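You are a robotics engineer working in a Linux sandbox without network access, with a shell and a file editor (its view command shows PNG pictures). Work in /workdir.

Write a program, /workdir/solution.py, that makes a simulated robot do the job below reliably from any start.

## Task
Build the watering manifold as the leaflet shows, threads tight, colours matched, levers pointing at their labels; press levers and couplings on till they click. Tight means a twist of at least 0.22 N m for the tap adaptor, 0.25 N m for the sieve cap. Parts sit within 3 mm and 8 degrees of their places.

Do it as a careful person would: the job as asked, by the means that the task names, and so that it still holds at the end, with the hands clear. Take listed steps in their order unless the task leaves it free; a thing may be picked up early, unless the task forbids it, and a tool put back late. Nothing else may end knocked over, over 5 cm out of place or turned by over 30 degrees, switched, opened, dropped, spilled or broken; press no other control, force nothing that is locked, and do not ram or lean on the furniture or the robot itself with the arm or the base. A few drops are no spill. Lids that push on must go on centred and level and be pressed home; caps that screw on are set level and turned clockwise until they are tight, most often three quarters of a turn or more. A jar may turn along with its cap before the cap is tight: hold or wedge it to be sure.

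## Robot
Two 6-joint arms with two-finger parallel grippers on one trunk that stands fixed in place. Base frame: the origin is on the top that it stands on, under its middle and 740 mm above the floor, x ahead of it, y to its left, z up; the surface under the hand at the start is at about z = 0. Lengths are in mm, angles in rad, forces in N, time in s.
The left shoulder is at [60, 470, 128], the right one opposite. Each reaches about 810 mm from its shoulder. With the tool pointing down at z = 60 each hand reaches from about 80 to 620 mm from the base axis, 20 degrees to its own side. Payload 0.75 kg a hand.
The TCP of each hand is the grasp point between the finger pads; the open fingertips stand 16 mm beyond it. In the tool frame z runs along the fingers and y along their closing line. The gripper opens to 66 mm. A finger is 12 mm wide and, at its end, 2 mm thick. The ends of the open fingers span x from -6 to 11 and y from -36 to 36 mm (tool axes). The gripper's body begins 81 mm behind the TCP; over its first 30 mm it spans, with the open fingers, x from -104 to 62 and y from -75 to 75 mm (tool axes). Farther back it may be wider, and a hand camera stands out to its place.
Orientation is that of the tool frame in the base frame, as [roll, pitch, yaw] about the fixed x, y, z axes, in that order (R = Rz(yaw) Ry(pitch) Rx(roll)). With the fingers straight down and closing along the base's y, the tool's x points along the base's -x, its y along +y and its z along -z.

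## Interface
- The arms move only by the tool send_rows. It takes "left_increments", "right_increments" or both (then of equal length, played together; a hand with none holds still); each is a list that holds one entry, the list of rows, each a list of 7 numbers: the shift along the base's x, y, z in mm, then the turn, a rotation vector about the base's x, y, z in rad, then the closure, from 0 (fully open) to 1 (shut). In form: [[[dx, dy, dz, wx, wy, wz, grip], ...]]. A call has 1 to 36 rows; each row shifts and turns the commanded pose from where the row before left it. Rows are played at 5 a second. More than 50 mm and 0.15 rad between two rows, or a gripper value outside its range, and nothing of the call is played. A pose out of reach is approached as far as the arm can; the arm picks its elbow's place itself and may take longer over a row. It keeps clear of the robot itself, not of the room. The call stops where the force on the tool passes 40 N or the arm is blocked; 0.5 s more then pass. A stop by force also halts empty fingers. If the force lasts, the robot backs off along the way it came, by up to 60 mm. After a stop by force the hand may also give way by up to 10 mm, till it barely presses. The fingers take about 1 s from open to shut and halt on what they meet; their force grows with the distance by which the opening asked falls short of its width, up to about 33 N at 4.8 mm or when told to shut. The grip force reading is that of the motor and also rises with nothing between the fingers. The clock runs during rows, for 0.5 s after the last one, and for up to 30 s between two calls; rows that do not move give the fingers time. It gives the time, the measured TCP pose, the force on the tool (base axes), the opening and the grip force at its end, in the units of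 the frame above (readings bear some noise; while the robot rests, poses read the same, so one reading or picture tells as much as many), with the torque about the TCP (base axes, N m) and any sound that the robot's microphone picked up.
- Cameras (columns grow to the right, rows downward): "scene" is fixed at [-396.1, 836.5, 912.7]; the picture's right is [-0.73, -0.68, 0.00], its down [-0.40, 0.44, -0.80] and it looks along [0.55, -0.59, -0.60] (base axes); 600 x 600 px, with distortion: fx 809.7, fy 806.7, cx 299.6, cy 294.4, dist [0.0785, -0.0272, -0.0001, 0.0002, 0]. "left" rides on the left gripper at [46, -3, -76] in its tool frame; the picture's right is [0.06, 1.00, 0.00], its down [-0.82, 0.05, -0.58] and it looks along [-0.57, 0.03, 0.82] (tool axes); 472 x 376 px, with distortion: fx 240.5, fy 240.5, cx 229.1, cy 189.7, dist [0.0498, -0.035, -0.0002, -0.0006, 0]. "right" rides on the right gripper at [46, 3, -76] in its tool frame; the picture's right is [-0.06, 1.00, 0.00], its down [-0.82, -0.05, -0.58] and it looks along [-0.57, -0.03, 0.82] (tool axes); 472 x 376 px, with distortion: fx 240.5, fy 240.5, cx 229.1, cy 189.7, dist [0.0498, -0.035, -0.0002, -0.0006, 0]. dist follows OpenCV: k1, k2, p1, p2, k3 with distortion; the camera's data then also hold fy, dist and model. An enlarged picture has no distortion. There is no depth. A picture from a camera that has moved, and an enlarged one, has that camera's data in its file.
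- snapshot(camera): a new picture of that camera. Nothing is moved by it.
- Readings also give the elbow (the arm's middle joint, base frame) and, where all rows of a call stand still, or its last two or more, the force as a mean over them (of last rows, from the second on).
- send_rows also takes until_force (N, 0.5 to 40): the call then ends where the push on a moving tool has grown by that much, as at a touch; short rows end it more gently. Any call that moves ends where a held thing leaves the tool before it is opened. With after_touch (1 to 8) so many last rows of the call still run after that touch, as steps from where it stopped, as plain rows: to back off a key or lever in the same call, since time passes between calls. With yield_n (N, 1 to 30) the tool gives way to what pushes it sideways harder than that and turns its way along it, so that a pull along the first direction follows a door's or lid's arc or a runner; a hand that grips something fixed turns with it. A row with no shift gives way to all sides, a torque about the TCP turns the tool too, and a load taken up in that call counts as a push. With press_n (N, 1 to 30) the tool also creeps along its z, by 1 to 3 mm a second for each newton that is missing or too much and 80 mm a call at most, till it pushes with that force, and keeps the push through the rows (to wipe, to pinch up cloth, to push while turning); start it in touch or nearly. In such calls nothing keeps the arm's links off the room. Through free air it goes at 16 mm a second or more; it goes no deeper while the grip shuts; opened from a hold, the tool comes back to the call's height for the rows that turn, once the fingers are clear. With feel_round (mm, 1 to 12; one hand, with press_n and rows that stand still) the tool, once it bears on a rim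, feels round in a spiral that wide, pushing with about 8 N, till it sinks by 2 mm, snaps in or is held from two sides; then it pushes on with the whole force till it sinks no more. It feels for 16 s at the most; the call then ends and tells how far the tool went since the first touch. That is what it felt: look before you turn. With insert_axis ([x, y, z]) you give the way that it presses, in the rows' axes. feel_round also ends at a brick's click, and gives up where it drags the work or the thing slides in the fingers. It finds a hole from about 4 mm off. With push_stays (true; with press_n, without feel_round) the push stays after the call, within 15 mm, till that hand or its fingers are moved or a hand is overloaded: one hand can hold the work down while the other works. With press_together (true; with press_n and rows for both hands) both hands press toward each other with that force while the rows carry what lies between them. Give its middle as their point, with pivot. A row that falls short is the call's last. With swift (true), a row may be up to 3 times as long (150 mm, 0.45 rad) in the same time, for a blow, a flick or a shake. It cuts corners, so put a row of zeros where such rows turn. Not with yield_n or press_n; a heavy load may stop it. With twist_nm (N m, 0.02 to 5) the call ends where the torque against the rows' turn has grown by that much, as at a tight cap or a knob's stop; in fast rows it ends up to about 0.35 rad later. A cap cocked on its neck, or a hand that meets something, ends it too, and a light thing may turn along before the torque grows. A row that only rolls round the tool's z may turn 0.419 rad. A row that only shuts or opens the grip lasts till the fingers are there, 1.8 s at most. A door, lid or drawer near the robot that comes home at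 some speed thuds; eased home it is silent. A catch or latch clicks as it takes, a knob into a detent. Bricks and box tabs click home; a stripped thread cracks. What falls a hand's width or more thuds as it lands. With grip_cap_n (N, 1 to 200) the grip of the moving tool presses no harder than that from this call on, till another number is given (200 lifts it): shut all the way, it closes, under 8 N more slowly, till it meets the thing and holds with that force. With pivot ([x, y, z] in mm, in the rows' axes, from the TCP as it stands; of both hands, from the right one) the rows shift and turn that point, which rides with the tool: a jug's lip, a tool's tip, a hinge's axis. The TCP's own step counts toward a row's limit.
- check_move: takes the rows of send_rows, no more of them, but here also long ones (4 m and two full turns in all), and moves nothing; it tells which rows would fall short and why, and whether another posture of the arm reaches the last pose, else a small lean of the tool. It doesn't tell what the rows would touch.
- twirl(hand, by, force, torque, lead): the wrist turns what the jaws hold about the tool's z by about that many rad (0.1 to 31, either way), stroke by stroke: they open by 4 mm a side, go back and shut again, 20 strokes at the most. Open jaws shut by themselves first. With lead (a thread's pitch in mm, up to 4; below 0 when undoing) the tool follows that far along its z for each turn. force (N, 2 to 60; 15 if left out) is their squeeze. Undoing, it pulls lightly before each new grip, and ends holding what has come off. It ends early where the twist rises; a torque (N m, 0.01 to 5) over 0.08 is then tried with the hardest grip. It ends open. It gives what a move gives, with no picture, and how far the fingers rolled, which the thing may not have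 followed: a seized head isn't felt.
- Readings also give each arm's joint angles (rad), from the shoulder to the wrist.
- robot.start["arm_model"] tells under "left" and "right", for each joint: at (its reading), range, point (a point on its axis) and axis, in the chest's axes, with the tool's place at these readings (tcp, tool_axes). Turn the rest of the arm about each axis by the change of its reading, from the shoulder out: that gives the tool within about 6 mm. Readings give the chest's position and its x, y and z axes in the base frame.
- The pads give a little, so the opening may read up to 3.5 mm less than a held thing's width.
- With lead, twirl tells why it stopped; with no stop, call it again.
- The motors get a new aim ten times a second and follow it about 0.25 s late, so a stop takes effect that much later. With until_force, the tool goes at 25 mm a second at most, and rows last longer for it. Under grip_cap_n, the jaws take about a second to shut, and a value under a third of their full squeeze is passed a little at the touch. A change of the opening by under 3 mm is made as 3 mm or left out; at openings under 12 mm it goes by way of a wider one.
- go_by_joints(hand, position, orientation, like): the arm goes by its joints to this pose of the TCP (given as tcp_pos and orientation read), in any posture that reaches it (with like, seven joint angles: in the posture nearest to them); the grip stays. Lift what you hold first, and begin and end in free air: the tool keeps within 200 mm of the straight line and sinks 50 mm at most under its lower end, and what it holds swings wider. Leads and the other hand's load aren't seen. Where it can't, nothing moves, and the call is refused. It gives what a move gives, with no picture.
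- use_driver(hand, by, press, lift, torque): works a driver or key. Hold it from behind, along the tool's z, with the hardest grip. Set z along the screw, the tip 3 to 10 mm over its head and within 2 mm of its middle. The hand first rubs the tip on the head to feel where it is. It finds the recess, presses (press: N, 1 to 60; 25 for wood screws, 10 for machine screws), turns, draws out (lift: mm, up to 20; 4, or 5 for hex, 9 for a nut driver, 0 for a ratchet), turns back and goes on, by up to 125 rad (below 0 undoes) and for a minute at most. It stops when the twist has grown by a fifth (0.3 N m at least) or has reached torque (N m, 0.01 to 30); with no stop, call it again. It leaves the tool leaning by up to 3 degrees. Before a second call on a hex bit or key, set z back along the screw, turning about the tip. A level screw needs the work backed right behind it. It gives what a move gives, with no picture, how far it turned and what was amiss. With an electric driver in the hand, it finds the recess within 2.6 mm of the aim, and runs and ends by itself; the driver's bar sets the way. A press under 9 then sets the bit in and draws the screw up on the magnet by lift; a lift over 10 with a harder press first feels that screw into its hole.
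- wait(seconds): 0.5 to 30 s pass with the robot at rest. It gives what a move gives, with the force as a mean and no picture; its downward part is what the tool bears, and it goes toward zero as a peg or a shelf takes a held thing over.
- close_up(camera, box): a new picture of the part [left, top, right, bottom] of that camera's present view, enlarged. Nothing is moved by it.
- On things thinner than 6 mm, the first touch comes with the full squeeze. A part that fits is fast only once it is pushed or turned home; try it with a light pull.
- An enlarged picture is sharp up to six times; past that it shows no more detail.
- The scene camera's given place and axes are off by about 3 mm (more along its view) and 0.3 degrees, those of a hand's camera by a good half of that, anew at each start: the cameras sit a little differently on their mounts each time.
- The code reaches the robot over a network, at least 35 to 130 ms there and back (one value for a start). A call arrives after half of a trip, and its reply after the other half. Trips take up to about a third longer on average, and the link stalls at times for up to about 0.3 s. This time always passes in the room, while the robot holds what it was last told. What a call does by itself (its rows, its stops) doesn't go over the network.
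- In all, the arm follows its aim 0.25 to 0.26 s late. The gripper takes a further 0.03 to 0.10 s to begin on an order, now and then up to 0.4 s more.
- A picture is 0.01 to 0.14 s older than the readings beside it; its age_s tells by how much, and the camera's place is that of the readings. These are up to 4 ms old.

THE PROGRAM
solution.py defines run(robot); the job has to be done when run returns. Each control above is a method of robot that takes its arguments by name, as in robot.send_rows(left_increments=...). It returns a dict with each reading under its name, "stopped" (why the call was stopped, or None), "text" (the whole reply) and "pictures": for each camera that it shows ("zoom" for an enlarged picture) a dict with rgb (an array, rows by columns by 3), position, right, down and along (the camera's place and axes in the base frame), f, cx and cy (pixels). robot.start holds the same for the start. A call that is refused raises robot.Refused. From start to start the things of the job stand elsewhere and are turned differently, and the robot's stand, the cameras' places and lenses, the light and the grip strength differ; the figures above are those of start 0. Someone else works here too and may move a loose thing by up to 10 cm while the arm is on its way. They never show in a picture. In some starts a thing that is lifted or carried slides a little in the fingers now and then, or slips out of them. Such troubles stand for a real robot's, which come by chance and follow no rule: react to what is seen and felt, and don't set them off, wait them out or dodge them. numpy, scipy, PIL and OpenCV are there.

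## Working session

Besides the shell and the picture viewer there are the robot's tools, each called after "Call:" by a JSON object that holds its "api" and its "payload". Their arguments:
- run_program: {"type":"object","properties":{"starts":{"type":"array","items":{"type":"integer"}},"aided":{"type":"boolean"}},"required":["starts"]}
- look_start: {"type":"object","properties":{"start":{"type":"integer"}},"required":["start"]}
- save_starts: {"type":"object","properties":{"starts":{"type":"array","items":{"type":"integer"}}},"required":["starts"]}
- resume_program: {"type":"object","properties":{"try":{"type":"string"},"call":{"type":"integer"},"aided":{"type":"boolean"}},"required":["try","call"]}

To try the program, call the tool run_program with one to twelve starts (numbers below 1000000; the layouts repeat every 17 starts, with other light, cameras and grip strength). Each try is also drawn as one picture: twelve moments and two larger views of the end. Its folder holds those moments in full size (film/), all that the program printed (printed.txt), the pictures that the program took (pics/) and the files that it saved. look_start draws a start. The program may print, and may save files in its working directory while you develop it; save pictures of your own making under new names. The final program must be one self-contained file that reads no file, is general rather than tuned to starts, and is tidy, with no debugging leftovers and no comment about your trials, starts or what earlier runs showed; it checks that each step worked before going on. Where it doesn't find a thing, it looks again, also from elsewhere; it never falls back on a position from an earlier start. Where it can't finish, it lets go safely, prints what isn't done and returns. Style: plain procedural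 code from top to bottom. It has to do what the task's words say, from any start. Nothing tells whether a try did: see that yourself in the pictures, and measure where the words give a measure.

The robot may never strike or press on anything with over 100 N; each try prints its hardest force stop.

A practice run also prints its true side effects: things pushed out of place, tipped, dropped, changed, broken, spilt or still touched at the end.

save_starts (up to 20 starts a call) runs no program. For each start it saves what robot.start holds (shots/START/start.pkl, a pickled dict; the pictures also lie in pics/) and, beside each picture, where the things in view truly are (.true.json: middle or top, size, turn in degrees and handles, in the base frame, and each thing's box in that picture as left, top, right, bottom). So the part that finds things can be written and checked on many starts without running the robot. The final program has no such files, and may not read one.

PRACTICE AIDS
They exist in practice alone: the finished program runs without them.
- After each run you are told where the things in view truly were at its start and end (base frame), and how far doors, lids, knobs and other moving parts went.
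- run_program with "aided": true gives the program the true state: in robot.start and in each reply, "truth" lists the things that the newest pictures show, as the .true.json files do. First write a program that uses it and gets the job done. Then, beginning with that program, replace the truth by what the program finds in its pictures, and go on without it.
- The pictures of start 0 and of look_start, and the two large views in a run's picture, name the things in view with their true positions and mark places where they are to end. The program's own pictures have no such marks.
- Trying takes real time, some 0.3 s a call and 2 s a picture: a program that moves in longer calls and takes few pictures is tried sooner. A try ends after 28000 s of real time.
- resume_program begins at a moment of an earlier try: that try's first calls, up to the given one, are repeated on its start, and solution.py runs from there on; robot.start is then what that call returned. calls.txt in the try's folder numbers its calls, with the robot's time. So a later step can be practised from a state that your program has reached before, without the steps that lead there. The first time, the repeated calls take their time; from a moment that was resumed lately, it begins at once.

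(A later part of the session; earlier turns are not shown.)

```bash
cd /workdir && ls && wc -l src/*.py && cat mk.sh && cat p2.py
```

```text
a1.py
a10.py
a11.py
a2.py
a3.py
a4.py
a5.py
a6.py
a7.py
a8.py
a9.py
b1.py
b2.py
b3.py
b4.py
b5.py
b6.py
b7.py
b8.py
b9.py
dev.py
devlog.py
e1.py
e2.py
e3.py
e4.py
e_tmp.py
ed.py
g1.py
g2.pkl
g2.py
g3.py
g4.py
g5.pkl
g5.py
g6.pkl
g6.py
g7.py
gb.pkl
gp.pkl
k1.py
k2.py
k3.py
kin_dev.txt
lib.py
m1.py
m2.py
m3.py
m4.py
m5.py
m6.py
m7.py
mk.sh
mont.py
p1.py
p2.py
pics
r1.py
runs
s1.py
s2.py
s3.py
s4.py
s5.py
shapes_dev.py
shots
solution.py
src
src_019
src_021
src_022
start0
startkeys.txt
t.py
t2.py
t3.py
t4.py
t5.py
t6.py
v
   90 src/a_head.py
   96 src/b_shapes.py
  215 src/c_vision.py
  262 src/d_arms.py
  397 src/e_find.py
  243 src/f_handle.py
  132 src/g_plan.py
  288 src/h_build.py
 1723 total
#!/bin/bash
cd /workdir; cat src/*.py "$@" devlog.py > solution.py; python3 -c "import solution" && python3 -m pyflakes solution.py 2>/dev/null | grep -v redefinition
from lib import *
import lib,sys,time
lib.search_everywhere=lambda *a:None
def fake(s,jitter=0):
    st=pickle.load(open(f'shots/{s}/start.pkl','rb'));robot=SimpleNamespace(start=st,go_by_joints=lambda **k:st)
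    arms={h:make_arm(robot,h) for h in HANDS}
    fixtures = {"post": (POST, pose()), **{hand: (ARM_FOOT, pose(arm.shoulder * [1, 1, 0])) for hand, arm in arms.items()}}
    job=SimpleNamespace(robot=robot,arms=arms,fixtures=fixtures,parts=[],needed=dict(COUNTS),lost=None,failed_grasps=[],setbacks=0,dice=np.random.default_rng(1))
    v=make_view(st['pictures']['scene'],[],True);v['hand']=[]
    pl,sc=locate([v],BOARD_MARKS,np.arange(290,380,3),np.arange(-160,100,3),[0.]);fixtures['board']=(BOARD,pl)
    find_bystanders(job,[v])
    rng=np.random.default_rng(jitter)
    for a in arms.values(): a.joints=joints_for(a,a.parking)
    if jitter:
        for a in arms.values(): a.errors[:6]=rng.normal(0,1,6)*[.012,.005,.005,.04,.03,.05]
    for t in truths(s):
        w=t['name'].split();kind=w[-1];key=(kind,w[0] if kind in PRESSED else 'plain')
        if key not in COUNTS: continue
        ax=turn(Z*np.radians(t['yaw']+(rng.uniform(0,360) if jitter else 0)))
        if kind=='coupling': ax=ax@turn(Y*np.pi/2)
        if kind=='lever': ax=ax@turn(Z*np.pi/2)
        note_part(job,make_part(key,resting(SHAPES[key],ax,np.array(t['centre'])),1.))
    if jitter>9:
        for p in job.parts:
            for k in range(50):
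                m=middle_of(p.solids,p.place);q=m+np.append(rng.uniform(-70,70,2),0)
                if gap(np.array([(*q[:2],6,25),(*q[:2],30,25)]),bodies_of(job,p))>12 and 137<min(length((q-a.shoulder)[:2]) for a in arms.values())<575 and q[0]>0:
                    p.place=shifted(p.place,q-m);break
    return job
def fly(job,arm,goal,tag):
    """offline travel: checks the path and teleports"""
    global NT
    path=[]
    lib.follow=lambda job,arm,p,*a:path.extend(p)
    try: travel(job,arm,goal)
    except Trouble as e: print('   TRAVEL FAIL',tag,arm.hand,tool_pose(arm)[:3,3].round(),goal[:3,3].round())
    if path:
        J=np.array([joints_for(arm,t) for t in path]);J0=np.vstack([arm.joints,J])
        if J[:,4].max()>2.19 or J[:,1].max()>1.21 or J[:,2].min()<.3 or abs(J[:,5]).max()>3.03 or abs(np.diff(J0,axis=0)).max()>.5: print('   LIMIT',tag,J.min(0).round(2),J.max(0).round(2),abs(np.diff(J0,axis=0)).max(0).round(2))
    arm.joints=joints_for(arm,goal)
def carry(job,arm,part,g,place,height,tag):
    o=job.arms[OTHER[arm.hand]]
    if length(o.parking[:3,3]-tool_pose(o)[:3,3])>40: fly(job,o,o.parking,tag+' park')
    tool=part.place@g;arm.width=arm.opening=min(breadth(part,g)+PLAY,66)
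    fly(job,arm,raised(arm,tool,70,-tool[:3,2]),tag+' pick')
    arm.load=part;part.in_hand=inverse(g);arm.width=breadth(part,g);arm.opening=0;arm.joints=joints_for(arm,raised(arm,tool,30))
    fly(job,arm,raised(arm,place@g,height),tag+' carry')
    arm.load=None;part.place=place;tool=place@g;arm.width=arm.opening=min(breadth(part,g)+PLAY,66);arm.joints=joints_for(arm,raised(arm,tool,45,-tool[:3,2]))
def plan(job,verbose):
    n=0
    for seat in list_seats(job):
        t=time.time();o=[seat.name]
        try:
            if not any(p.key==seat.key for p in job.parts): o+=['(absent)'];part=SimpleNamespace(solids=SHAPES[seat.key])
            else:
                part=choose(job,seat);o+=[part.place[:2,3].round(),{h[0]:v for h,v in seat.leans.items()}]
                for k in range(6):
                    w=direct_way(job,part,part.place,seat);n+=1
                    if w: o+=['direct',w[0].hand];carry(job,w[0],part,w[1],seat_pose(job,seat)@seating(job,w[0],part,w[1],seat),seat.entry-seat.home+35,seat.name);break
                    mv,arm,g,pl=plan_move(job,part,seat) or plan_rescue(job,part) or plan_clearing(job,part);carry(job,arm,mv,g,pl,35,seat.name);o+=[arm.hand,pl[:2,3].round(),tips_left(pl)]
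                if verbose or k>2 or time.time()-t>8: print('  ',*o,'%.1fs'%(time.time()-t))
        except Trouble as e: print('   FAIL',*o,e,'%.1fs'%(time.time()-t))
        forget(job,part);job.needed[seat.key]-=1
        solids, board = job.fixtures["board"]
        job.fixtures["board"] = (solids + [solid(body["colour"], body["points"] + (*seat.spot, seat.home)) for body in part.solids], board)
    return n
if __name__=='__main__':
  for d in sys.argv[2:]:
    job=fake(int(d),int(sys.argv[1]));t=time.time();print(d,job.fixtures['board'][1][:3,3],missing(job),flush=True)
    print('   picks',plan(job,len(sys.argv)==3),'%.0fs'%(time.time()-t),flush=True)
```

```bash
cd /workdir && cat src/a_head.py src/b_shapes.py
```

```text
"""Builds the watering manifold of the leaflet: sieve, cap, valves, adaptors, levers, couplings.

Lengths are in mm and angles in rad. A pose is a 4 x 4 matrix in the base frame. Everything is found
by fitting simple solid models to the pictures; the board also serves to calibrate the two arms.
"""
import re
from itertools import islice, product
from types import SimpleNamespace

import cv2
import numpy as np
from scipy.optimize import least_squares
from scipy.spatial import ConvexHull
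from scipy.spatial.distance import cdist
from scipy.spatial.transform import Rotation

HANDS = ("left", "right")
SIDE = {"left": 1, "right": -1}
OTHER = {"left": "right", "right": "left"}
COLOURS = ("red", "yellow", "blue", "orange")
X, Y, Z = np.eye(3)
DOWN = np.diag([-1.0, 1.0, -1.0])


# ---------------------------------------------------------------- poses

def turn(vector):
    return cv2.Rodrigues(np.asarray(vector, float))[0]


def turn_of(matrix):
    return Rotation.from_matrix(matrix[:3, :3]).as_rotvec()


def pose(place=(0, 0, 0), axes=np.eye(3)):
    matrix = np.eye(4)
    matrix[:3, :3], matrix[:3, 3] = axes, place
    return matrix


def inverse(matrix):
    return pose(-matrix[:3, :3].T @ matrix[:3, 3], matrix[:3, :3].T)


def apply(matrix, points):
    return np.asarray(points, float) @ matrix[:3, :3].T + matrix[:3, 3]


def shifted(matrix, shift):
    return pose(matrix[:3, 3] + shift, matrix[:3, :3])


def heading(vector):
    return np.arctan2(vector[1], vector[0])


def length(vector):
    return float(np.linalg.norm(vector))


def unit(vectors):
    return vectors / np.maximum(np.linalg.norm(vectors, axis=-1, keepdims=True), 1e-9)


def wrapped(angle):
    return (angle + np.pi) % (2 * np.pi) - np.pi


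def solid(colour, points):
    """A convex body: its corners, and its faces as planes."""
    points = np.array(points, float)
    planes = np.unique(ConvexHull(points).equations.round(4), axis=0)
    middle = (points.min(0) + points.max(0)) / 2
    return {"colour": colour, "points": points, "planes": planes, "middle": middle,
            "radius": np.linalg.norm(points - middle, axis=1).max()}


def turned(colour, profile, x=0.0, y=0.0, sides=40):
    """A round body about z from (height, radius) pairs."""
    angles = np.arange(sides) * 2 * np.pi / sides
    return solid(colour, [(x + r * np.cos(a), y + r * np.sin(a), z) for z, r in profile for a in angles])


def block(colour, low, high, rounding=0.0):
    """A box, with its edges rounded."""
    low, high = np.array(low) + rounding, np.array(high) - rounding
    arc = unit(np.array([(i, j, 3 - i - j) for i in range(4) for j in range(4 - i)], float)) if rounding else np.zeros((1, 3))
    signs = [np.array((i, j, k)) for i in (-1, 1) for j in (-1, 1) for k in (-1, 1)]
    return solid(colour, np.vstack([np.where(s > 0, high, low) + rounding * s * arc for s in signs]))



# ---------------------------------------------------------------- what the things look like

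# Hue range (degrees) and strength ramp of the coloured materials; brightness range of the neutral ones.
HUES = {"red": (-28, 20, 0.45, 0.65), "orange": (-67, -30, 0.55, 0.75), "yellow": (-102, -70, 0.62, 0.85),
        "blue": (85, 170, 0.05, 0.27), "green": (-170, -112, 0.12, 0.3), "brass": (-95, -50, 0.25, 0.5),
        "clay": (-50, -15, 0.5, 0.65)}
SHADES = {"white": (0.95, 9), "grey": (0.3, 2.2), "black": (0, 0.8), "plain": (0, 9)}
# The table's usual brightness, and the logarithms of its red and its blue against its green.
WOOD = (110.0, 0.23, -0.24)

# The board's frame lies on the table under the middle of the four outlets, with y toward the sieve.
OUTLET_Y = dict(zip(COLOURS, (97.5, 32.5, -32.5, -97.5)))
SOCKET_Y, STEM_X, LABEL_X = 177.5, -65.0, -105.0
PLATE_TOP, DISC_TOP, STEM_TOP, NECK_TOP, SOCKET_TOP = 14.0, 35.6, 46.0, 66.3, 83.3


def board_solids():
    solids = [block("board", (-114.8, -137.1, 2), (39, 221.7, PLATE_TOP)),
              block("green", (-19.4, -122.2, 13.2), (19.4, 201.2, 49.8), 7.5),
              block("unknown", (-19.4, -122.2, PLATE_TOP), (19.4, 201.2, 19)),
              turned("unknown", [(PLATE_TOP, 22), (21, 22)], 0, SOCKET_Y, 16),
              turned("green", [(PLATE_TOP, 21.1), (SOCKET_TOP, 22.4)], 0, SOCKET_Y),
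              turned("bore", [(SOCKET_TOP, 16.2), (SOCKET_TOP + 0.05, 16.2)], 0, SOCKET_Y),
              block("unknown", (-13, 200, 18), (13, 236, 44), 7)]
    for colour, y in OUTLET_Y.items():
        stem = [(DISC_TOP, 3.3), (STEM_TOP - 1, 3.3), (STEM_TOP, 2.3)]
        solids += [block(colour, (LABEL_X - 8, y - 28, PLATE_TOP), (LABEL_X + 8, y + 28, PLATE_TOP + 0.1)),
                   turned("green", [(43, 13.4), (NECK_TOP, 13.4)], 0, y),
                   turned("bore", [(NECK_TOP, 8.43), (NECK_TOP + 0.05, 8.43)], 0, y),
                   block("green", (STEM_X, y - 9.7, 12.7), (0, y + 9.7, 33), 8.8),
                   turned("green", [(PLATE_TOP, 13.6), (DISC_TOP, 13.6)], STEM_X, y),
                   solid("brass", [(STEM_X + i * r, y + j * r, z) for z, r in stem for i in (-1, 1) for j in (-1, 1)])]
    return solids + [turned("grey", [(PLATE_TOP, 3.85), (PLATE_TOP + 0.6, 3.85)], x, y, 16)
                     for x in (29.4, -79.8) for y in (212.3, -128.7)]


def part_solids(kind, colour):
    """A part as it sits on the manifold, with the origin in the middle of its underside."""
    if kind == "sieve":
        return [turned("black", [(0, 14.3), (1.2, 15.5), (5.3, 15.5)]), turned("mesh", [(5.3, 14.8), (40.7, 14.8)]),
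                turned("black", [(40.7, 15.5), (44.8, 15.5), (46.2, 14.1)])]
    if kind == "cap":
        return [turned("black", [(0, 27.2), (24.3, 27.2), (26.7, 24.8)])]
    if kind == "valve":
        return [turned("black", [(0, 7), (0.8, 7.8), (14, 7.8)]), turned("white", [(14, 10.45), (22.1, 10.45), (23, 9.55)]),
                turned("black", [(23, 4.8), (23.2, 4.8)])]
    if kind == "adaptor":
        return [turned("grey", [(0, 18.75), (22.2, 18.75), (23, 18)]), turned("grey", [(23, 7.7), (41, 7.7), (43.1, 5.6)]),
                turned("black", [(43.1, 3.8), (43.2, 3.8)])]
    if kind == "lever":
        return [block(colour, (-10, -10, 0), (10, 10, 16), 1.3), block(colour, (-36, -6, 0.3), (-8, 6, 16.2), 3)]
    return [turned(colour, [(0, 14.5), (0.6, 15.1), (21.5, 15.1), (22.1, 14.5)]),
            turned(colour, [(22.1, 12), (34.9, 12), (36.1, 10.8)]), turned("black", [(36.1, 5.3), (45, 5.55), (50, 4.3)])]


def finger_solids(opening):
    """The fingers as they hide things from the hand's camera, in the tool's frame."""
    sections = [(17, -7, 7.5, 3.5), (-70, -22, 26, 35)]
    return [solid("unknown", [(x, side * (opening / 2 + y), z) for z, back, front, thick in sections
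                              for x in (back, front) for y in (-1, thick)]) for side in (-1, 1)]


def hand_balls(opening):
    """Balls, (x, y, z, radius) each, that cover the fingers, their rail, the cameras and the wrist, in the tool's frame."""
    balls = []
    for back in (1, 5, 10, 16, 24, 34, 46, 61, 78):
        radius, flare = min(1 + 0.215 * back, 14), min(back, 61)
        balls += [(x, side * (opening / 2 + radius), 16 - back, 1.1 * radius) for side in (-1, 1)
                  for x in np.linspace(-6 - 0.41 * flare + radius, 6 + 0.27 * flare - radius, 3)]
    balls += [(x, y, -88, 18) for x in (-14, 10) for y in np.linspace(-60, 60, 7)] + [(47, 0, -85, 17)]
    balls += [(x, y, z, 18) for x, z in ((-99, -110), (-80, -120), (-58, -126)) for y in (-12, 12)]
    return np.array(balls + [(-10, 0, z, 38) for z in (-120, -150, -180, -200)])


BOARD = board_solids()
LEAFLET = [solid("unknown", [(x, y, z) for x, z in ((0, 0), (148, 264), (200, 0)) for y in (-211, 211)])]
POT = [turned("unknown", [(0, 54), (137, 79)], sides=16)]
TRAY = [solid("unknown", [(i * x, j * y, z) for x, y, z in ((146, 96, 0), (156, 105, 52)) for i in (-1, 1) for j in (-1, 1)])]
POST = [turned("unknown", [(0, 58), (125, 58)], sides=16), turned("unknown", [(125, 40), (400, 40)], -35, sides=8)]
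ARM_FOOT = [turned("unknown", [(0, 108), (12, 108)], -10, sides=16), turned("unknown", [(0, 70), (150, 60)], sides=16)]
# The robot keeps its hands out of this space round each arm's foot.
KEEP_OUT = [turned("unknown", [(0, 131), (90, 131)], sides=24)]

# Spots by which the large things are recognised: a colour, 1 if they have it or -1 if they lack it, and the spots.
BOARD_MARKS = [("green", 1, [(0, y, 50) for y in range(-110, 160, 12)]),
               ("green", 1, [(x, y, 34) for x in (-70, -55, -40) for y in OUTLET_Y.values()]),
               *((colour, 1, [(LABEL_X, y + step, PLATE_TOP) for step in range(-24, 25, 8)]) for colour, y in OUTLET_Y.items())]
LEAFLET_MARKS = [("white", sign, [(0.49 * up, y, max(0.87 * up, 0)) for up, y in [(7 * sign, y) for y in range(-200, 201, 20)]
                                  + [(up, side * (210 - 7 * sign)) for up in range(10, 200, 20) for side in (-1, 1)]])
                 for sign in (1, -1)]
TRAY_MARKS = [("green", sign, [(x * (150 - 9 * sign), y * (100 - 9 * sign), 50) for x in np.linspace(-1, 1, 13)
                               for y in np.linspace(-1, 1, 9) if 1 in (abs(x), abs(y))]) for sign in (1, -1)]
POT_MARKS = [("clay", 1, [(r * np.cos(a), r * np.sin(a), z) for z, r in ((15, 48), (70, 60), (130, 72))
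                          for a in np.arange(12) * np.pi / 6])]
```

```bash
cd /workdir && cat src/g_plan.py
```

```text
# ---------------------------------------------------------------- bringing a part to the arm that can fit it

def seat_pose(job, seat, board=None):
    return (job.fixtures["board"][1] if board is None else board) @ pose((*seat.spot, seat.home))


def seating(job, arm, part, grasp, seat, least_room=0.0):
    """The easiest turn of a part on its seat for an arm that holds it with this grasp; None if there is none."""
    bodies, options = bodies_of(job, part), []
    for yaw in [0.0] if part.kind == "lever" else np.arange(16) * np.pi / 8:
        turning = pose(axes=turn(Z * yaw))
        tool = seat_pose(job, seat) @ turning @ grasp
        room = room_at(arm, tool, GRIPS[part.kind][0], bodies, seat.entry - seat.home + 14)
        if room > least_room:
            options.append((strain(arm, tool) + 2 * abs(wrapped(heading(-tool[:3, 0]))) - room, turning))
    return min(options, key=lambda option: option[0], default=(0, None))[1]


def can_fit(job, arm, part, grasp, seat):
    return abs(breadth(part, grasp) - GRIPS[part.kind][0]) < 1 and seating(job, arm, part, grasp, seat) is not None


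def seat_leans(job, part, seat):
    """The hands that can put a part on this seat, each with the leans of the fingers at which it can."""
    leans = {hand: [lean for lean in PLAIN_LEANS[:1 if seat.twist else 3]
                    if any(can_fit(job, arm, part, grasp, seat) for grasp in islice(grasps(part, np.eye(4), [lean]), 6))]
             for hand, arm in job.arms.items()}
    return {hand: leans[hand] for hand in HANDS if leans[hand]}


def direct_way(job, part, place, seat):
    """An arm and a grasp that take a part from a place straight to its seat, or None. Every other try shuns tight spots."""
    tight = job.setbacks % 2 and not on_seat(job, part, seat)
    ways = clear_grasps(job, part, place, seat.leans, 6.0 * tight) if tips_left(place) == 0 else []
    return next(((arm, grasp) for arm, grasp in ways if can_fit(job, arm, part, grasp, seat)), None)


def tippings(job, part, place, hands):
    """Arms and grasps that can turn a part a quarter toward upright, with the axes that it then has."""
    axes = levelled(part.kind, place[:3, :3])
    ways = [(arm, grasp, at_rest(part.kind, turn(unit(axes @ grasp[:3, 1] * [1, 1, 0]) * -np.pi / 2) @ axes))
            for arm, grasp in clear_grasps(job, part, place, dict.fromkeys(hands, [TIPPING_LEAN]))]
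    return [way for way in ways if tips_left(way[2]) < tips_left(place) and (part.kind != "lever" or abs(way[2][2, 0]) < 0.5)]


def remoteness(job, part, place, seat):
    """A rank for how much handling a part at this place still needs."""
    tips = tips_left(place)
    if tips == 0:
        return 0 if direct_way(job, part, place, seat) else 1
    return 3 * tips + (-1 if tippings(job, part, place, seat.leans) else 0 if tippings(job, part, place, HANDS) else 1)


def plan_move(job, part, seat):
    """A part with an arm, a grasp and a place on the table that leave it as near as may be to a direct way; or None."""
    moves = [way for hand in HANDS for way in tippings(job, part, part.place, [hand])[:1]]
    for hand in HANDS:
        moves += [(*way, at_rest(part.kind, part.place)) for way in clear_grasps(job, part, part.place, {hand: PLAIN_LEANS})[:3]]
    best, rank = None, remoteness(job, part, part.place, seat)
    for (arm, grasp, axes), taker in product(moves, list(seat.leans) + [None]):
        for place in set_downs(job, arm, part, grasp, axes, job.arms.get(taker, arm)):
            if rank <= max(3 * tips_left(axes) - 1, 0):
                break
            new_rank = remoteness(job, part, place, seat)
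            if new_rank < rank:
                best, rank = (part, arm, grasp, place), new_rank
    return best


def plan_rescue(job, part):
    """An arm and a rough grasp that get a part out of a tight spot, with a place to set it in the open; or None."""
    arm, options = job.arms[nearest_hand(job, part.place[:3, 3])], []
    bodies = bodies_of(job)
    for grasp, roughness in rough_grasps(part):
        tool = part.place @ grasp
        room = room_at(arm, tool, breadth(part, grasp), bodies)
        if room > -0.5 * job.setbacks and not has_failed(job, arm, tool):
            options.append((strain(arm, tool) + 40 * roughness - 6 * min(room, 4), grasp))
    for _, grasp in sorted(options, key=lambda option: option[0])[:8]:
        for place in set_downs(job, arm, part, grasp, at_rest(part.kind, part.place), arm):
            part.fallen = True
            return part, arm, grasp, place
    return None


def plan_clearing(job, part):
    """A loose neighbour of a part that is hemmed in, with an arm, a grasp and a place to set it out of the way."""
    middle = middle_of(part.solids, part.place)
    distances = [length(middle_of(other.solids, other.place) - middle) for other in job.parts]
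    for other in (job.parts[number] for number in np.argsort(distances)[1:] if distances[number] < 110):
        for arm, grasp in clear_grasps(job, other, other.place, dict.fromkeys(HANDS, PLAIN_LEANS))[:3]:
            for place in set_downs(job, arm, other, grasp, at_rest(other.kind, other.place), arm):
                if length(place[:3, 3] - middle) > 140:
                    return other, arm, grasp, place
    job.failed_grasps.clear()
    raise Trouble(f"no way is clear to take the {part.kind}")


def choose(job, seat):
    """The handiest of the parts that suit a seat."""
    if not any(part.key == seat.key and not (doubtful(part) and job.setbacks % 5 == 4) for part in job.parts):
        search_everywhere(job, [seat.key], True)
    parts = [part for part in job.parts if part.key == seat.key]
    if not parts:
        raise Trouble(f"no {seat.name} is to be seen")
    seat.leans = seat_leans(job, parts[0], seat)
    if not seat.leans:
        raise Trouble(f"the seat of the {seat.name} is out of reach")
    trusted = sorted(parts, key=lambda part: -part.score)[:job.needed[seat.key]]
    return min(trusted, key=lambda part: (not on_seat(job, part, seat), remoteness(job, part, part.place, seat),
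                                          min(length(part.place[:3, 3] - job.arms[hand].shoulder) for hand in seat.leans)))


def on_seat(job, part, seat):
    local = inverse(seat_pose(job, seat)) @ part.place
    return length(local[:2, 3]) < 6 and local[2, 2] > 0.95 and -4 < local[2, 3] < seat.entry - seat.home + 4


def fetch(job, part, seat):
    """Stands a part up and hands it over by way of the table as needed; returns the arm that then holds it."""
    for _ in range(8):
        way = direct_way(job, part, part.place, seat)
        if way:
            pick(job, way[0], part, way[1])
            return way[0]
        moved, arm, grasp, place = plan_move(job, part, seat) or plan_rescue(job, part) or plan_clearing(job, part)
        pick(job, arm, moved, grasp)
        lift(job, arm)
        put_down(job, arm, place)
    raise Trouble(f"the {part.kind} could not be brought within reach")
```

```bash
cd /workdir && cat src/f_handle.py
```

```text
# ---------------------------------------------------------------- picking up and putting down

# A part's width across the grip that fits it, the height of that grip's middle, and how far the fingertips reach past that.
GRIPS = {"sieve": (31, 40, 5.5), "cap": (54.4, 14, 8), "valve": (21, 18.5, 3), "adaptor": (37.5, 12, 7),
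         "lever": (20, 9, 3.5), "coupling": (30, 14, 6)}
FINGERTIP = 16.0
# How much wider than the part the fingers open.
PLAY = 12.0
# The fingers lean about their closing line; at the tipping lean a quarter turn just keeps the gripper off the table.
PLAIN_LEANS, TIPPING_LEAN = (0.0, -0.25, 0.25, -0.5, 0.5, -0.7, 0.7), 0.66


def grasps(part, place, leans):
    """Poses of the tool, in the part's frame, that hold it squarely. A lying round part may also be taken from its side."""
    _, height, beyond = GRIPS[part.kind]
    level = pose(axes=levelled(part.kind, place[:3, :3]))
    sites, rolls = [((0, 0, height), turn(Z * angle) @ X) for angle in np.arange(24) * np.pi / 12], (0.0,)
    if part.kind == "lever":
        sites = [(middle, sign * level[:3, axis]) for axis in range(3) for sign in (1, -1) if abs(level[2, axis]) < 0.5
                 for middle in ([(0, 0, height), (-24, 0, 8)] if axis else [(-13, 0, 8)])]
    elif tips_left(place) == 1:
        sites, rolls = [((0, 0, min(height, 28)), sign * np.cross(Z, level[:3, 2])) for sign in (1, -1)], (0.0, -0.3, 0.3)
    floor = max(apply(place, corners_of(part.solids))[:, 2].min(), 0)
    for (middle, line), lean, roll in product(sites, leans, rolls):
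        down = turn(line * lean) @ -Z
        axes = turn(Z * roll) @ level[:3, :3].T @ np.transpose([np.cross(line, down), line, down])
        up = place[2, :3] @ axes
        drop = 6 * abs(up[0]) + (breadth(part, pose(middle - FINGERTIP * axes[:, 2], axes)) + PLAY) / 2 * abs(up[1])
        depth = min(beyond, (apply(place, middle)[2] - floor - 3 - drop) / max(-up[2], 0.1))
        if depth > -4:
            yield pose(middle + axes[:, 2] * (depth - FINGERTIP), axes)


def rough_grasps(part):
    """Poses of the tool, in the part's frame, that take it anyhow, each with how far it is from a square grip."""
    sites = [middle_of(part.solids, pose())] + [body["middle"] for body in part.solids if body["radius"] > 10]
    lengthwise = X if part.kind == "lever" else Z
    for site, angle, lean, roll in product(sites, np.arange(24) * np.pi / 12, (0, -0.3, 0.3, -0.6, 0.6), (0, -0.3, 0.3)):
        axes = part.place[:3, :3].T @ turn(Z * angle) @ turn(X * roll) @ turn(Y * lean) @ DOWN
        grasp = pose(site + axes[:, 2] * (2 - FINGERTIP), axes)
        slant = np.arcsin(min(abs(axes[:, 1] @ lengthwise), 1))
        if min(slant, np.pi / 2 - slant) < 0.45 and breadth(part, grasp) < 60:
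            span = between_pads(part, grasp)
            yield shifted(grasp, axes[:, 1] * (span.min() + span.max()) / 2), min(slant, np.pi / 2 - slant) + length(site - sites[0]) / 60


def between_pads(part, grasp):
    """Where along the closing line the corners lie of those of a part's solids that come between the fingers."""
    bodies = [apply(inverse(grasp), body["points"]) for body in part.solids]
    return np.concatenate([body[:, 1] for body in bodies if body[:, 0].min() < 4 and body[:, 0].max() > -4
                           and body[:, 2].min() < FINGERTIP + 1] or [[0.0]])


def breadth(part, grasp):
    return float(np.ptp(between_pads(part, grasp)))


def backed(tool, distance):
    return shifted(tool, -distance * tool[:3, 2])


def room_at(arm, tool, width, bodies, rise=15):
    """The gap that the hand keeps as it comes to a grasp along its fingers and rises from it; -inf if that is out of reach."""
    if not all(reachable(arm, near, 0.03) for near in (tool, backed(tool, 30), shifted(tool, rise * Z))):
        return -np.inf
    balls = hand_balls(min(width + PLAY, 66))
    if (apply(tool, balls[:, :3])[:, 2] - balls[:, 3] < np.where(balls[:, 2] < -70, 6, 0)).any():
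        return -np.inf
    way = [backed(tool, back) for back in (0, 12, 28, 48, 70)] + [shifted(tool, height * Z) for height in (15, 30)]
    as_read = links(arm, joints_for(arm, tool))[0]
    return gap(swept(balls, way), bodies, gap(swept(balls, [as_read]), [arm.keep_out], 15))


def strain(arm, tool):
    """How awkward a pose is for the arm, in mm of room that it is worth."""
    joints = joints_for(arm, tool)
    tight = np.maximum(0.4 - np.minimum(joints - LOWEST, HIGHEST - joints), 0).sum()
    return 25 * tight + 20 * np.arccos(min(-tool[2, 2], 1)) + abs(joints[5] - joints[0])


def alike(first, second, distance=12):
    return length((first - second)[:3, 3]) < distance and length(turn_of(inverse(first) @ second)) < 0.35


def has_failed(job, arm, tool):
    return any(taker is arm and alike(tool, failed) for taker, failed in job.failed_grasps)


def clear_grasps(job, part, place, leans, least_room=0.0):
    """The arms and grasps that have room to take a part from a place, the easiest first. leans holds each hand's."""
    bodies, options = bodies_of(job, part), []
    for hand in leans:
        arm = job.arms[hand]
        for grasp in grasps(part, place, leans[hand]):
            tool = place @ grasp
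            room = room_at(arm, tool, breadth(part, grasp), bodies)
            if room > least_room and not has_failed(job, arm, tool):
                variety = 4 * job.setbacks * job.dice.random()
                options.append((strain(arm, tool) - room - 3 * min(room, 5) + variety, arm, grasp))
    return [option[1:] for option in sorted(options, key=lambda option: option[0])]


def look_at(job, arm, part, reach):
    """Finds a known part anew in the hand's camera, within reach mm of where it was."""
    middle = middle_of(part.solids, part.place)
    view = zoom(job, arm.hand, middle, 28 + reach)
    if not view:
        return False
    others = view["hand"] + near_to(bodies_of(job, part), middle)
    yaw = 1e-3 if part.kind != "lever" and tips_left(part.place) != 1 else 0.015 * reach
    pixels = reach * view["f"] / length(middle - view["camera"][:3, 3])
    place, score = match(view, part.solids, part.place, others, [reach, reach, 2, 1e-3, 1e-3, yaw], pixels, 0.5)
    if part.fallen and score < SURE:
        askew = match(view, part.solids, part.place, others, np.multiply(ASKEW, reach / 22), pixels, 0.5)
        place, score = askew if askew[1] > score + 0.08 else (place, score)
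    if score > 0.47:
        part.place = right_way_up(view, part.key, place, others) if part.fallen else place
    return score > 0.47


def held_pose(arm):
    return tool_pose(arm) @ arm.load.in_hand


def holds(arm):
    return arm.load is not None and -4.5 < arm.width - arm.load.width < 2.5


def look_in_hand(job, arm):
    """Measures how the held part sits between the fingers, in which it may have slid. Tells whether it was seen there."""
    part, tool = arm.load, tool_pose(arm)
    if not holds(arm):
        raise Trouble(f"the {part.kind} has slipped out of the fingers")
    start, about = tool @ part.gripped, pose(apply(tool, (0, 0, 8)), tool[:3, :3])
    view = zoom(job, arm.hand, middle_of(part.solids, start), 0.63 * length(np.ptp(corners_of(part.solids), axis=0)))
    others = view["hand"] + [job.fixtures["board"]]
    place, score = match(view, part.solids, start, others, [1.5, 1.5, 1.5, 0.01, 0.015, 0.01], 12, 0.3, about)
    if score < 0.65:
        slid, slid_score = match(view, part.solids, start, others, [5, 1.5, 5, 0.02, 0.2, 0.02], 50, 0.3, about)
        if slid_score > max(score + 0.15, 0.55):
            place, score, part.gripped = slid, slid_score, inverse(tool) @ slid
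    if score > 0.45:
        part.in_hand = inverse(tool) @ place
    return score > 0.45


def close_on(job, arm, part):
    """Shuts the fingers on a part. One that lay askew may turn as they shut, and so prove wider or narrower."""
    arm.load = part
    part.gripped = part.in_hand = inverse(tool_pose(arm)) @ part.place
    set_opening(job, arm, 0)
    if not holds(arm) and part.fallen and arm.width > 7:
        part.width = arm.width + 1.5
    if not holds(arm):
        raise Trouble(f"the fingers closed to {arm.width} mm on the {part.kind}")


def pick(job, arm, part, grasp):
    """Takes a part with this grasp, looking again on the way down in case it has been moved."""
    take_turn(job, arm.hand)
    part.width, tool = breadth(part, grasp), part.place @ grasp
    arm.opening = min(part.width + PLAY, 66)
    job.failed_grasps.append((arm, tool))
    travel(job, arm, raised(arm, tool, 70, -tool[:3, 2]))
    for reach, back in ((22, 30), (5, 8)):
        if not look_at(job, arm, part, reach):
            forget(job, part)
            job.lost = part.key, middle_of(part.solids, part.place)
            raise Trouble(f"the {part.kind} is no longer where it was")
        if not alike(tool, part.place @ grasp, 6) and room_at(arm, part.place @ grasp, part.width, bodies_of(job, part)) < -1:
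            raise Trouble(f"the {part.kind} lies otherwise than it seemed to")
        move(job, arm, raised(arm, part.place @ grasp, back, -tool[:3, 2]))
    settle(job, arm, part.place @ grasp)
    if length((tool_pose(arm) - part.place @ grasp)[:3, 3]) > 5:
        raise Trouble(f"the hand doesn't get down to the {part.kind}")
    part.origin = part.place
    close_on(job, arm, part)
    part.in_hand[1, 3] = inverse(grasp)[1, 3]
    job.failed_grasps.pop()


def lift(job, arm):
    move(job, arm, raised(arm, tool_pose(arm), 30))
    look_in_hand(job, arm)


def draw_back(job, arm, opening):
    """Takes the push off, opens the fingers so far and draws them away."""
    ease_off(job, arm)
    set_opening(job, arm, opening, True)
    tool = tool_pose(arm)
    move(job, arm, raised(arm, tool, 45, -tool[:3, 2]))


def let_go(job, arm):
    part = arm.load
    part.place, arm.load = held_pose(arm), None
    draw_back(job, arm, part.width + PLAY)


def sink(job, arm, goal, highest, free):
    """Lowers the tool step by step over a pose till something bears it. Down to free it is in free air."""
    for height in np.arange(highest, -11, -2.5):
        creep(job, arm, shifted(goal, height * Z), height < free)
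        if arm.push > TOUCH:
            break


def put_down(job, arm, place):
    """Sets the held part on the table, levelled as far as the hand has room for that."""
    part, bodies = arm.load, bodies_of(job)
    planned = place @ inverse(part.in_hand)
    travel(job, arm, raised(arm, planned, 35))
    look_in_hand(job, arm)
    goal = place @ inverse(part.in_hand)
    if room_at(arm, goal, part.width, bodies) < 0:
        goal = resting(part.solids, (planned @ part.in_hand)[:3, :3], middle_of(part.solids, place)) @ inverse(part.in_hand)
    move(job, arm, shifted(goal, 6 * Z))
    sink(job, arm, goal, 3, 0)
    let_go(job, arm)
    part.place = shifted(place, (part.place[:3, 3] - place[:3, 3]) * [1, 1, 0])


def free_spots(job, part, arms):
    """Free spots on the table, first those that are handy for all these arms."""
    bodies = bodies_of(job, part)
    spots = [np.array((x, y, 0.0)) for x in range(100, 420, 25) for y in range(-400, 401, 25)]
    spots.sort(key=lambda spot: max(max(abs(length((spot - arm.shoulder)[:2]) - 400), 30) for arm in arms)
               + 0.1 * length(spot - part.place[:3, 3]))
    return (spot for spot in spots if gap(np.array([(*spot[:2], z, 30) for z in (6, 30)]), bodies) > 12)


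def set_downs(job, arm, part, grasp, axes, taker):
    """Poses with these axes, at any heading, in which an arm with this grasp can set a part on the table."""
    bodies = bodies_of(job, part)
    for spot in islice(free_spots(job, part, [arm, taker]), 24):
        places = [resting(part.solids, turn(Z * yaw) @ axes, spot) for yaw in np.arange(16) * np.pi / 8]
        options = [(room_at(arm, place @ grasp, breadth(part, grasp), bodies), place) for place in places]
        options = sorted(((strain(arm, place @ grasp) - room, place) for room, place in options if room > 9), key=lambda option: option[0])
        round_on_top = part.kind != "lever" and abs(axes[2, 2]) > 0.9
        yield from (place for _, place in options[:1 if round_on_top else None])
```

```bash
cd /workdir && cat src/d_arms.py
```

```text
# ---------------------------------------------------------------- the arms

JOINT_AXES = (Z, Y, Y, Z, Y, Z)
LINKS = np.array([(0, 0, 0), (60, 0, 300), (0, 0, 0), (0, 0, 300), (0, 0, 0), (0, 0, 200)], float)
# The joints' ranges for working, and how far beyond these they may go in passing.
LOWEST = np.array([-2.6, -1.6, 0.5, -2.0, 0.35, -2.85])
HIGHEST = np.array([2.6, 1.17, 2.85, 2.0, 2.15, 2.85])
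SPARE = np.array([0.1, 0.02, 0.1, 0.3, 0.02, 0.15])
# How far each joint's aim must lead it before it moves, how far it droops, and its stiffness (N mm a rad).
FRICTION = np.array([2.0, 11.0, 5.5, 1.5, 1.5, 1.5]) * 1e-3
DROOP = np.array([0, -16, -8, 0, 0, 0]) * 1e-3
STIFFNESS = np.array([43, 265, 227, 10, 37, 10]) * 1e3
# An upward force reading (N) that the joints' friction alone doesn't give.
TOUCH = 6.5
# How far a travelling hand keeps from things, except near a tight start or goal.
BERTH = 25.0


class Trouble(Exception):
    """A step did not go as it should."""


def make_arm(robot, hand):
    chest = pose(robot.start["chest position"], np.transpose(robot.start["chest axes"]))
    arm = SimpleNamespace(hand=hand, shoulder=apply(chest, robot.start["arm_model"][hand]["point"][1]),
                          errors=np.zeros(13), slack=np.zeros(6), opening=66.0, load=None)
    read(arm, robot.start)
    arm.first_reading, arm.keep_out = arm.reading, (KEEP_OUT, pose(arm.shoulder * [1, 1, 0]))
    arm.aim = arm.parking = pose(arm.shoulder * [1, 1, 0] + [250, 0, 280], DOWN)
    read(arm, robot.go_by_joints(hand=hand, position=arm.aim[:3, 3].tolist(), orientation=[np.pi, 0, np.pi]))
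    return arm


def read(arm, reply):
    arm.reading = pose(reply[arm.hand + "_tcp_pos"],
                       Rotation.from_euler("xyz", reply[arm.hand + "_orientation"]).as_matrix())
    arm.joints = angles(arm, arm.reading)
    arm.width = reply[arm.hand + "_grip_width"]
    arm.push, arm.twist = reply[arm.hand + "_ft_force"][2], reply[arm.hand + "_moment"][2]


def links(arm, joints):
    """The tool's pose at these joint angles, and how each joint shifts the tool."""
    place, points, axes = pose(arm.shoulder), [], []
    for angle, axis, link in zip(joints, JOINT_AXES, LINKS):
        points.append(place[:3, 3])
        axes.append(place[:3, :3] @ axis)
        place = place @ pose(axes=turn(axis * angle)) @ pose(link)
    return place, np.cross(axes, place[:3, 3] - points)


def tool_pose(arm, joints=None, errors=None):
    """Where the tool truly is: errors holds the joints' offsets, the camera's on its mount, and the height's."""
    joints, errors = arm.joints if joints is None else joints, arm.errors if errors is None else errors
    return shifted(links(arm, joints + errors[:6])[0], errors[12] * Z)


def mount(errors):
    return pose(errors[6:9], turn(errors[9:12]))


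def angles(arm, tool):
    """The joint angles for a pose of the tool, with the elbow up."""
    wrist = apply(tool, -LINKS[5]) - arm.shoulder
    upper, lower, crook = length(LINKS[1]), length(LINKS[3]), np.arctan2(LINKS[1, 0], LINKS[1, 2])
    bend = np.arccos(np.clip((wrist @ wrist - upper ** 2 - lower ** 2) / (2 * upper * lower), -1, 1))
    slope = np.arctan2(length(wrist[:2]), wrist[2]) - np.arctan2(lower * np.sin(bend), upper + lower * np.cos(bend))
    rest = turn(-Y * (slope + bend)) @ turn(-Z * heading(wrist)) @ tool[:3, :3]
    return np.array([heading(wrist), slope - crook, bend + crook, heading(rest[:, 2]),
                     np.arccos(np.clip(rest[2, 2], -1, 1)), np.arctan2(rest[2, 1], -rest[2, 0])])


def joints_for(arm, tool):
    """The joint readings at which the tool truly has this pose."""
    return angles(arm, shifted(tool, -arm.errors[12] * Z)) - arm.errors[:6]


def reachable(arm, tool, margin=0.0):
    joints = joints_for(arm, tool)
    return bool(((joints > LOWEST + margin) & (joints < HIGHEST - margin)).all())


def send(job, arm, aims, touching):
    """Leads the motors' aim through these joint angles, a row for each."""
    rows, marks, last = [], [], arm.joints + arm.slack
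    droop = angles(arm, arm.aim) - last
    for aim in aims:
        here, arm.aim = arm.aim, links(arm, aim + droop)[0]
        step = np.append(arm.aim[:3, 3] - here[:3, 3], turn_of(arm.aim[:3, :3] @ here[:3, :3].T))
        count = int(max(length(step[:3]) / 48, length(step[3:]) / 0.145)) + 1
        rows += [(step / count).tolist() + [float(1 - arm.opening / 66)]] * count
        marks += list(np.linspace(last, aim, count + 1)[1:])
        last = aim
    for first in range(0, len(rows), 36):
        reply = job.robot.send_rows(**{arm.hand + "_increments": [rows[first:first + 36]]})
        read(arm, reply)
        for sound in re.findall("snap|click|pop", str(reply.get("heard"))):
            job.clicked = sound != "pop"
        if reply["stopped"] or "out of reach" in reply["text"]:
            arm.aim, arm.slack = links(arm, arm.joints + DROOP)[0], np.zeros(6)
            raise Trouble(f"the {arm.hand} arm stopped: {reply['stopped'] or 'out of reach'}")
        lead = marks[min(first + 36, len(rows)) - 1] - arm.joints
        arm.slack = lead if touching or arm.push > TOUCH else np.clip(lead, -FRICTION, FRICTION)


def follow(job, arm, path, touching=False):
    """Moves the tool through these poses, each joint's aim leading it by what its friction takes."""
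    joints, slack, aims = arm.joints, np.clip(arm.slack, -FRICTION, FRICTION), []
    for tool in path:
        change = joints_for(arm, tool) - joints
        moving = abs(change) > 6e-4
        joints, slack = joints + change * moving, np.where(moving, np.sign(change) * FRICTION, slack)
        aims.append(joints + slack)
    send(job, arm, aims, touching)


def blend(first, second, share):
    axes = turn(share * turn_of(second[:3, :3] @ first[:3, :3].T)) @ first[:3, :3]
    return pose(first[:3, 3] + share * (second[:3, 3] - first[:3, 3]), axes)


def paced(corners, pace):
    """Poses along straight legs through the corners, starting and ending gently, at most pace mm apart."""
    legs = [max(length(b[:3, 3] - a[:3, 3]) / pace, length(turn_of(b[:3, :3] @ a[:3, :3].T)) / 0.12, 1e-6)
            for a, b in zip(corners, corners[1:])]
    count = int(sum(legs) + 2.2)
    speeds = np.minimum(np.minimum(np.arange(count) + 1, count - np.arange(count)) / 3, 1) * np.ones(count)
    places = np.interp(np.cumsum(speeds) / speeds.sum() * sum(legs), np.append(0, np.cumsum(legs)), range(len(corners)))
    starts = np.minimum(places.astype(int), len(legs) - 1)
    return [blend(corners[i], corners[i + 1], place - i) for i, place in zip(starts, places)]


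def move(job, arm, goal, pace=20.0, touching=False):
    follow(job, arm, paced([tool_pose(arm), goal], pace), touching)


def creep(job, arm, goal, touching=False):
    """A small step toward a pose. The big joints stick, so the wrist makes up for their least changes."""
    goal = blend(tool_pose(arm), goal, 0.75)
    change = joints_for(arm, goal) - arm.joints
    change[:3] *= abs(change[:3]) > 0.002
    rest = goal[:3, 3] - tool_pose(arm, arm.joints + change)[:3, 3]
    change[3:5] += np.linalg.lstsq(links(arm, arm.joints)[1][3:5].T, rest, rcond=None)[0]
    follow(job, arm, [tool_pose(arm, arm.joints + change)] * 2, touching)


def settle(job, arm, goal):
    """Brings the tool to a pose in free air, and corrects what it misses that by."""
    move(job, arm, goal)
    for _ in range(4):
        miss = apply(inverse(tool_pose(arm)), goal[:3, 3])
        if length(miss[:2]) < 1.0 and abs(miss[2]) < 1.5 or arm.push > TOUCH:
            return
        creep(job, arm, goal)


def bearing(arm, tool, force):
    """The motors' aim with which the tool, held up at this pose, pushes down with this force."""
    joints = joints_for(arm, tool)
    give = links(arm, joints)[1] @ (-force * Z) / STIFFNESS
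    return joints + give + np.clip(give * 4, -FRICTION, FRICTION)


def ease_off(job, arm):
    """Takes the push and the twist off what the tool touches, without ever pulling on it."""
    leads = np.linspace(arm.slack, np.clip(arm.slack, -FRICTION / 2, FRICTION / 2), 4)[1:]
    send(job, arm, arm.joints + leads, True)


def set_opening(job, arm, opening, touching=False):
    arm.opening = float(np.clip(opening, 0, 66))
    send(job, arm, [arm.joints + arm.slack], touching)


def gap(balls, bodies, limit=40.0):
    """How far these balls keep from the bodies, (solids, pose) each; below 0 where they reach into one."""
    for solids, place in bodies:
        local, sizes = apply(inverse(place), balls[:, :3]), balls[:, 3]
        middles, radii = np.array([part["middle"] for part in solids]), np.array([part["radius"] for part in solids])
        near = cdist(middles, local) < radii[:, None] + sizes + max(limit, 0)
        for number in np.flatnonzero(near.any(1)):
            planes, rows = solids[number]["planes"], near[number]
            limit = min(limit, ((local[rows] @ planes[:, :3].T + planes[:, 3]).max(1) - sizes[rows]).min())
    return limit


def swept(balls, tools):
    """Balls that ride with the tool, at all these poses of it."""
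    return np.vstack([np.column_stack([apply(tool, balls[:, :3]), balls[:, 3]]) for tool in tools])


def bodies_of(job, *without):
    """All that stands on the table, but for these parts and those in the hands."""
    skipped = list(without) + [arm.load for arm in job.arms.values()]
    parts = [(part.solids, part.place) for part in job.parts if not any(part is other for other in skipped)]
    return parts + list(job.fixtures.values())


def within_reach(arm, tool):
    """This pose or, where the arm can't pass through it, the least lean about the tool's tip at which it can; else None."""
    axis = unit(np.cross(tool[:3, 2], tool[:3, 3] - arm.shoulder))
    leant = (pose(tool[:3, 3], turn(axis * lean) @ tool[:3, :3]) for lean in sorted(np.arange(-20, 21) / 40, key=abs))
    return next((near for near in leant if reachable(arm, near, -SPARE)), None)


def raised(arm, tool, height, way=Z):
    """The pose that lies this far along a way from the tool's, or as far as the arm's reach allows."""
    poses = (within_reach(arm, shifted(tool, way * step)) for step in np.arange(height, 0, -5))
    return next((up for up in poses if up is not None), tool)


def swing(arm, start, goal, height, radius):
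    """The corners of a way that rises to a height, draws in to a radius about the shoulder and swings over; or None."""
    tops = [raised(arm, end, max(height - end[2, 3], 0)) for end in (start, goal)]
    polar = [np.array([heading(out), min(length(out[:2]), radius), max(out[2], height - arm.shoulder[2])])
             for out in (top[:3, 3] - arm.shoulder for top in tops)]
    spots = [arm.shoulder + [out * np.cos(angle), out * np.sin(angle), up] for angle, out, up in polar]
    inner = [within_reach(arm, pose(spot, top[:3, :3])) for spot, top in zip(spots, tops)]
    if any(corner is None for corner in inner):
        return None
    joints, arc = [joints_for(arm, corner) for corner in inner], []
    for share in np.linspace(0, 1, int(max(abs(joints[1] - joints[0]) / [0.12, 0.25, 0.25, 0.4, 0.4, 0.4])) + 2):
        angle, out, up = polar[0] + share * (polar[1] - polar[0])
        axes = tool_pose(arm, joints[0] + share * (joints[1] - joints[0]))[:3, :3]
        arc.append(within_reach(arm, pose(arm.shoulder + [out * np.cos(angle), out * np.sin(angle), up], axes)))
    return None if any(corner is None for corner in arc) else [start, tops[0], *arc, tops[1], goal]


def travel(job, arm, goal):
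    """Takes the hand, with what it holds, to a pose by the lowest and most direct way that is clear."""
    balls, bodies, start = hand_balls(max(arm.width, arm.opening)), bodies_of(job) + [arm.keep_out], tool_pose(arm)
    if arm.load:
        corners = apply(arm.load.in_hand, corners_of(arm.load.solids)[::7])
        balls = np.vstack([balls, np.column_stack([corners, np.ones(len(corners))])])
    at_ends = gap(swept(balls, [start, goal]), bodies) - 2
    best, best_room = None, -np.inf
    for height, radius in [(h, r) for h in (110, 150, 190, 230) for r in (900, 480, 400, 320)] + [(320, 400)]:
        corners = best_room < BERTH and swing(arm, start, goal, height, radius)
        if corners:
            way = paced(corners, 18)
            from_ends = cdist([tool[:3, 3] for tool in way], [start[:3, 3], goal[:3, 3]]).min(1)
            passing = swept(balls, way)
            passing[:, 3] -= np.repeat(np.maximum(BERTH - at_ends - 0.2 * from_ends, 0), len(balls))
            room = gap(passing, bodies, BERTH)
            if room > best_room:
                best, best_room = corners, room
    if best is None or gap(swept(balls, paced(best, 18)), bodies, 0) < min(at_ends, 0):
        raise Trouble(f"no clear way for the {arm.hand} arm")
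    follow(job, arm, paced(best, 36))


def park(job, arm):
    if length(arm.parking[:3, 3] - tool_pose(arm)[:3, 3]) > 40:
        travel(job, arm, arm.parking)


def take_turn(job, hand):
    """The arm that is to work next, with the other one out of its way."""
    park(job, job.arms[OTHER[hand]])
    return job.arms[hand]
```

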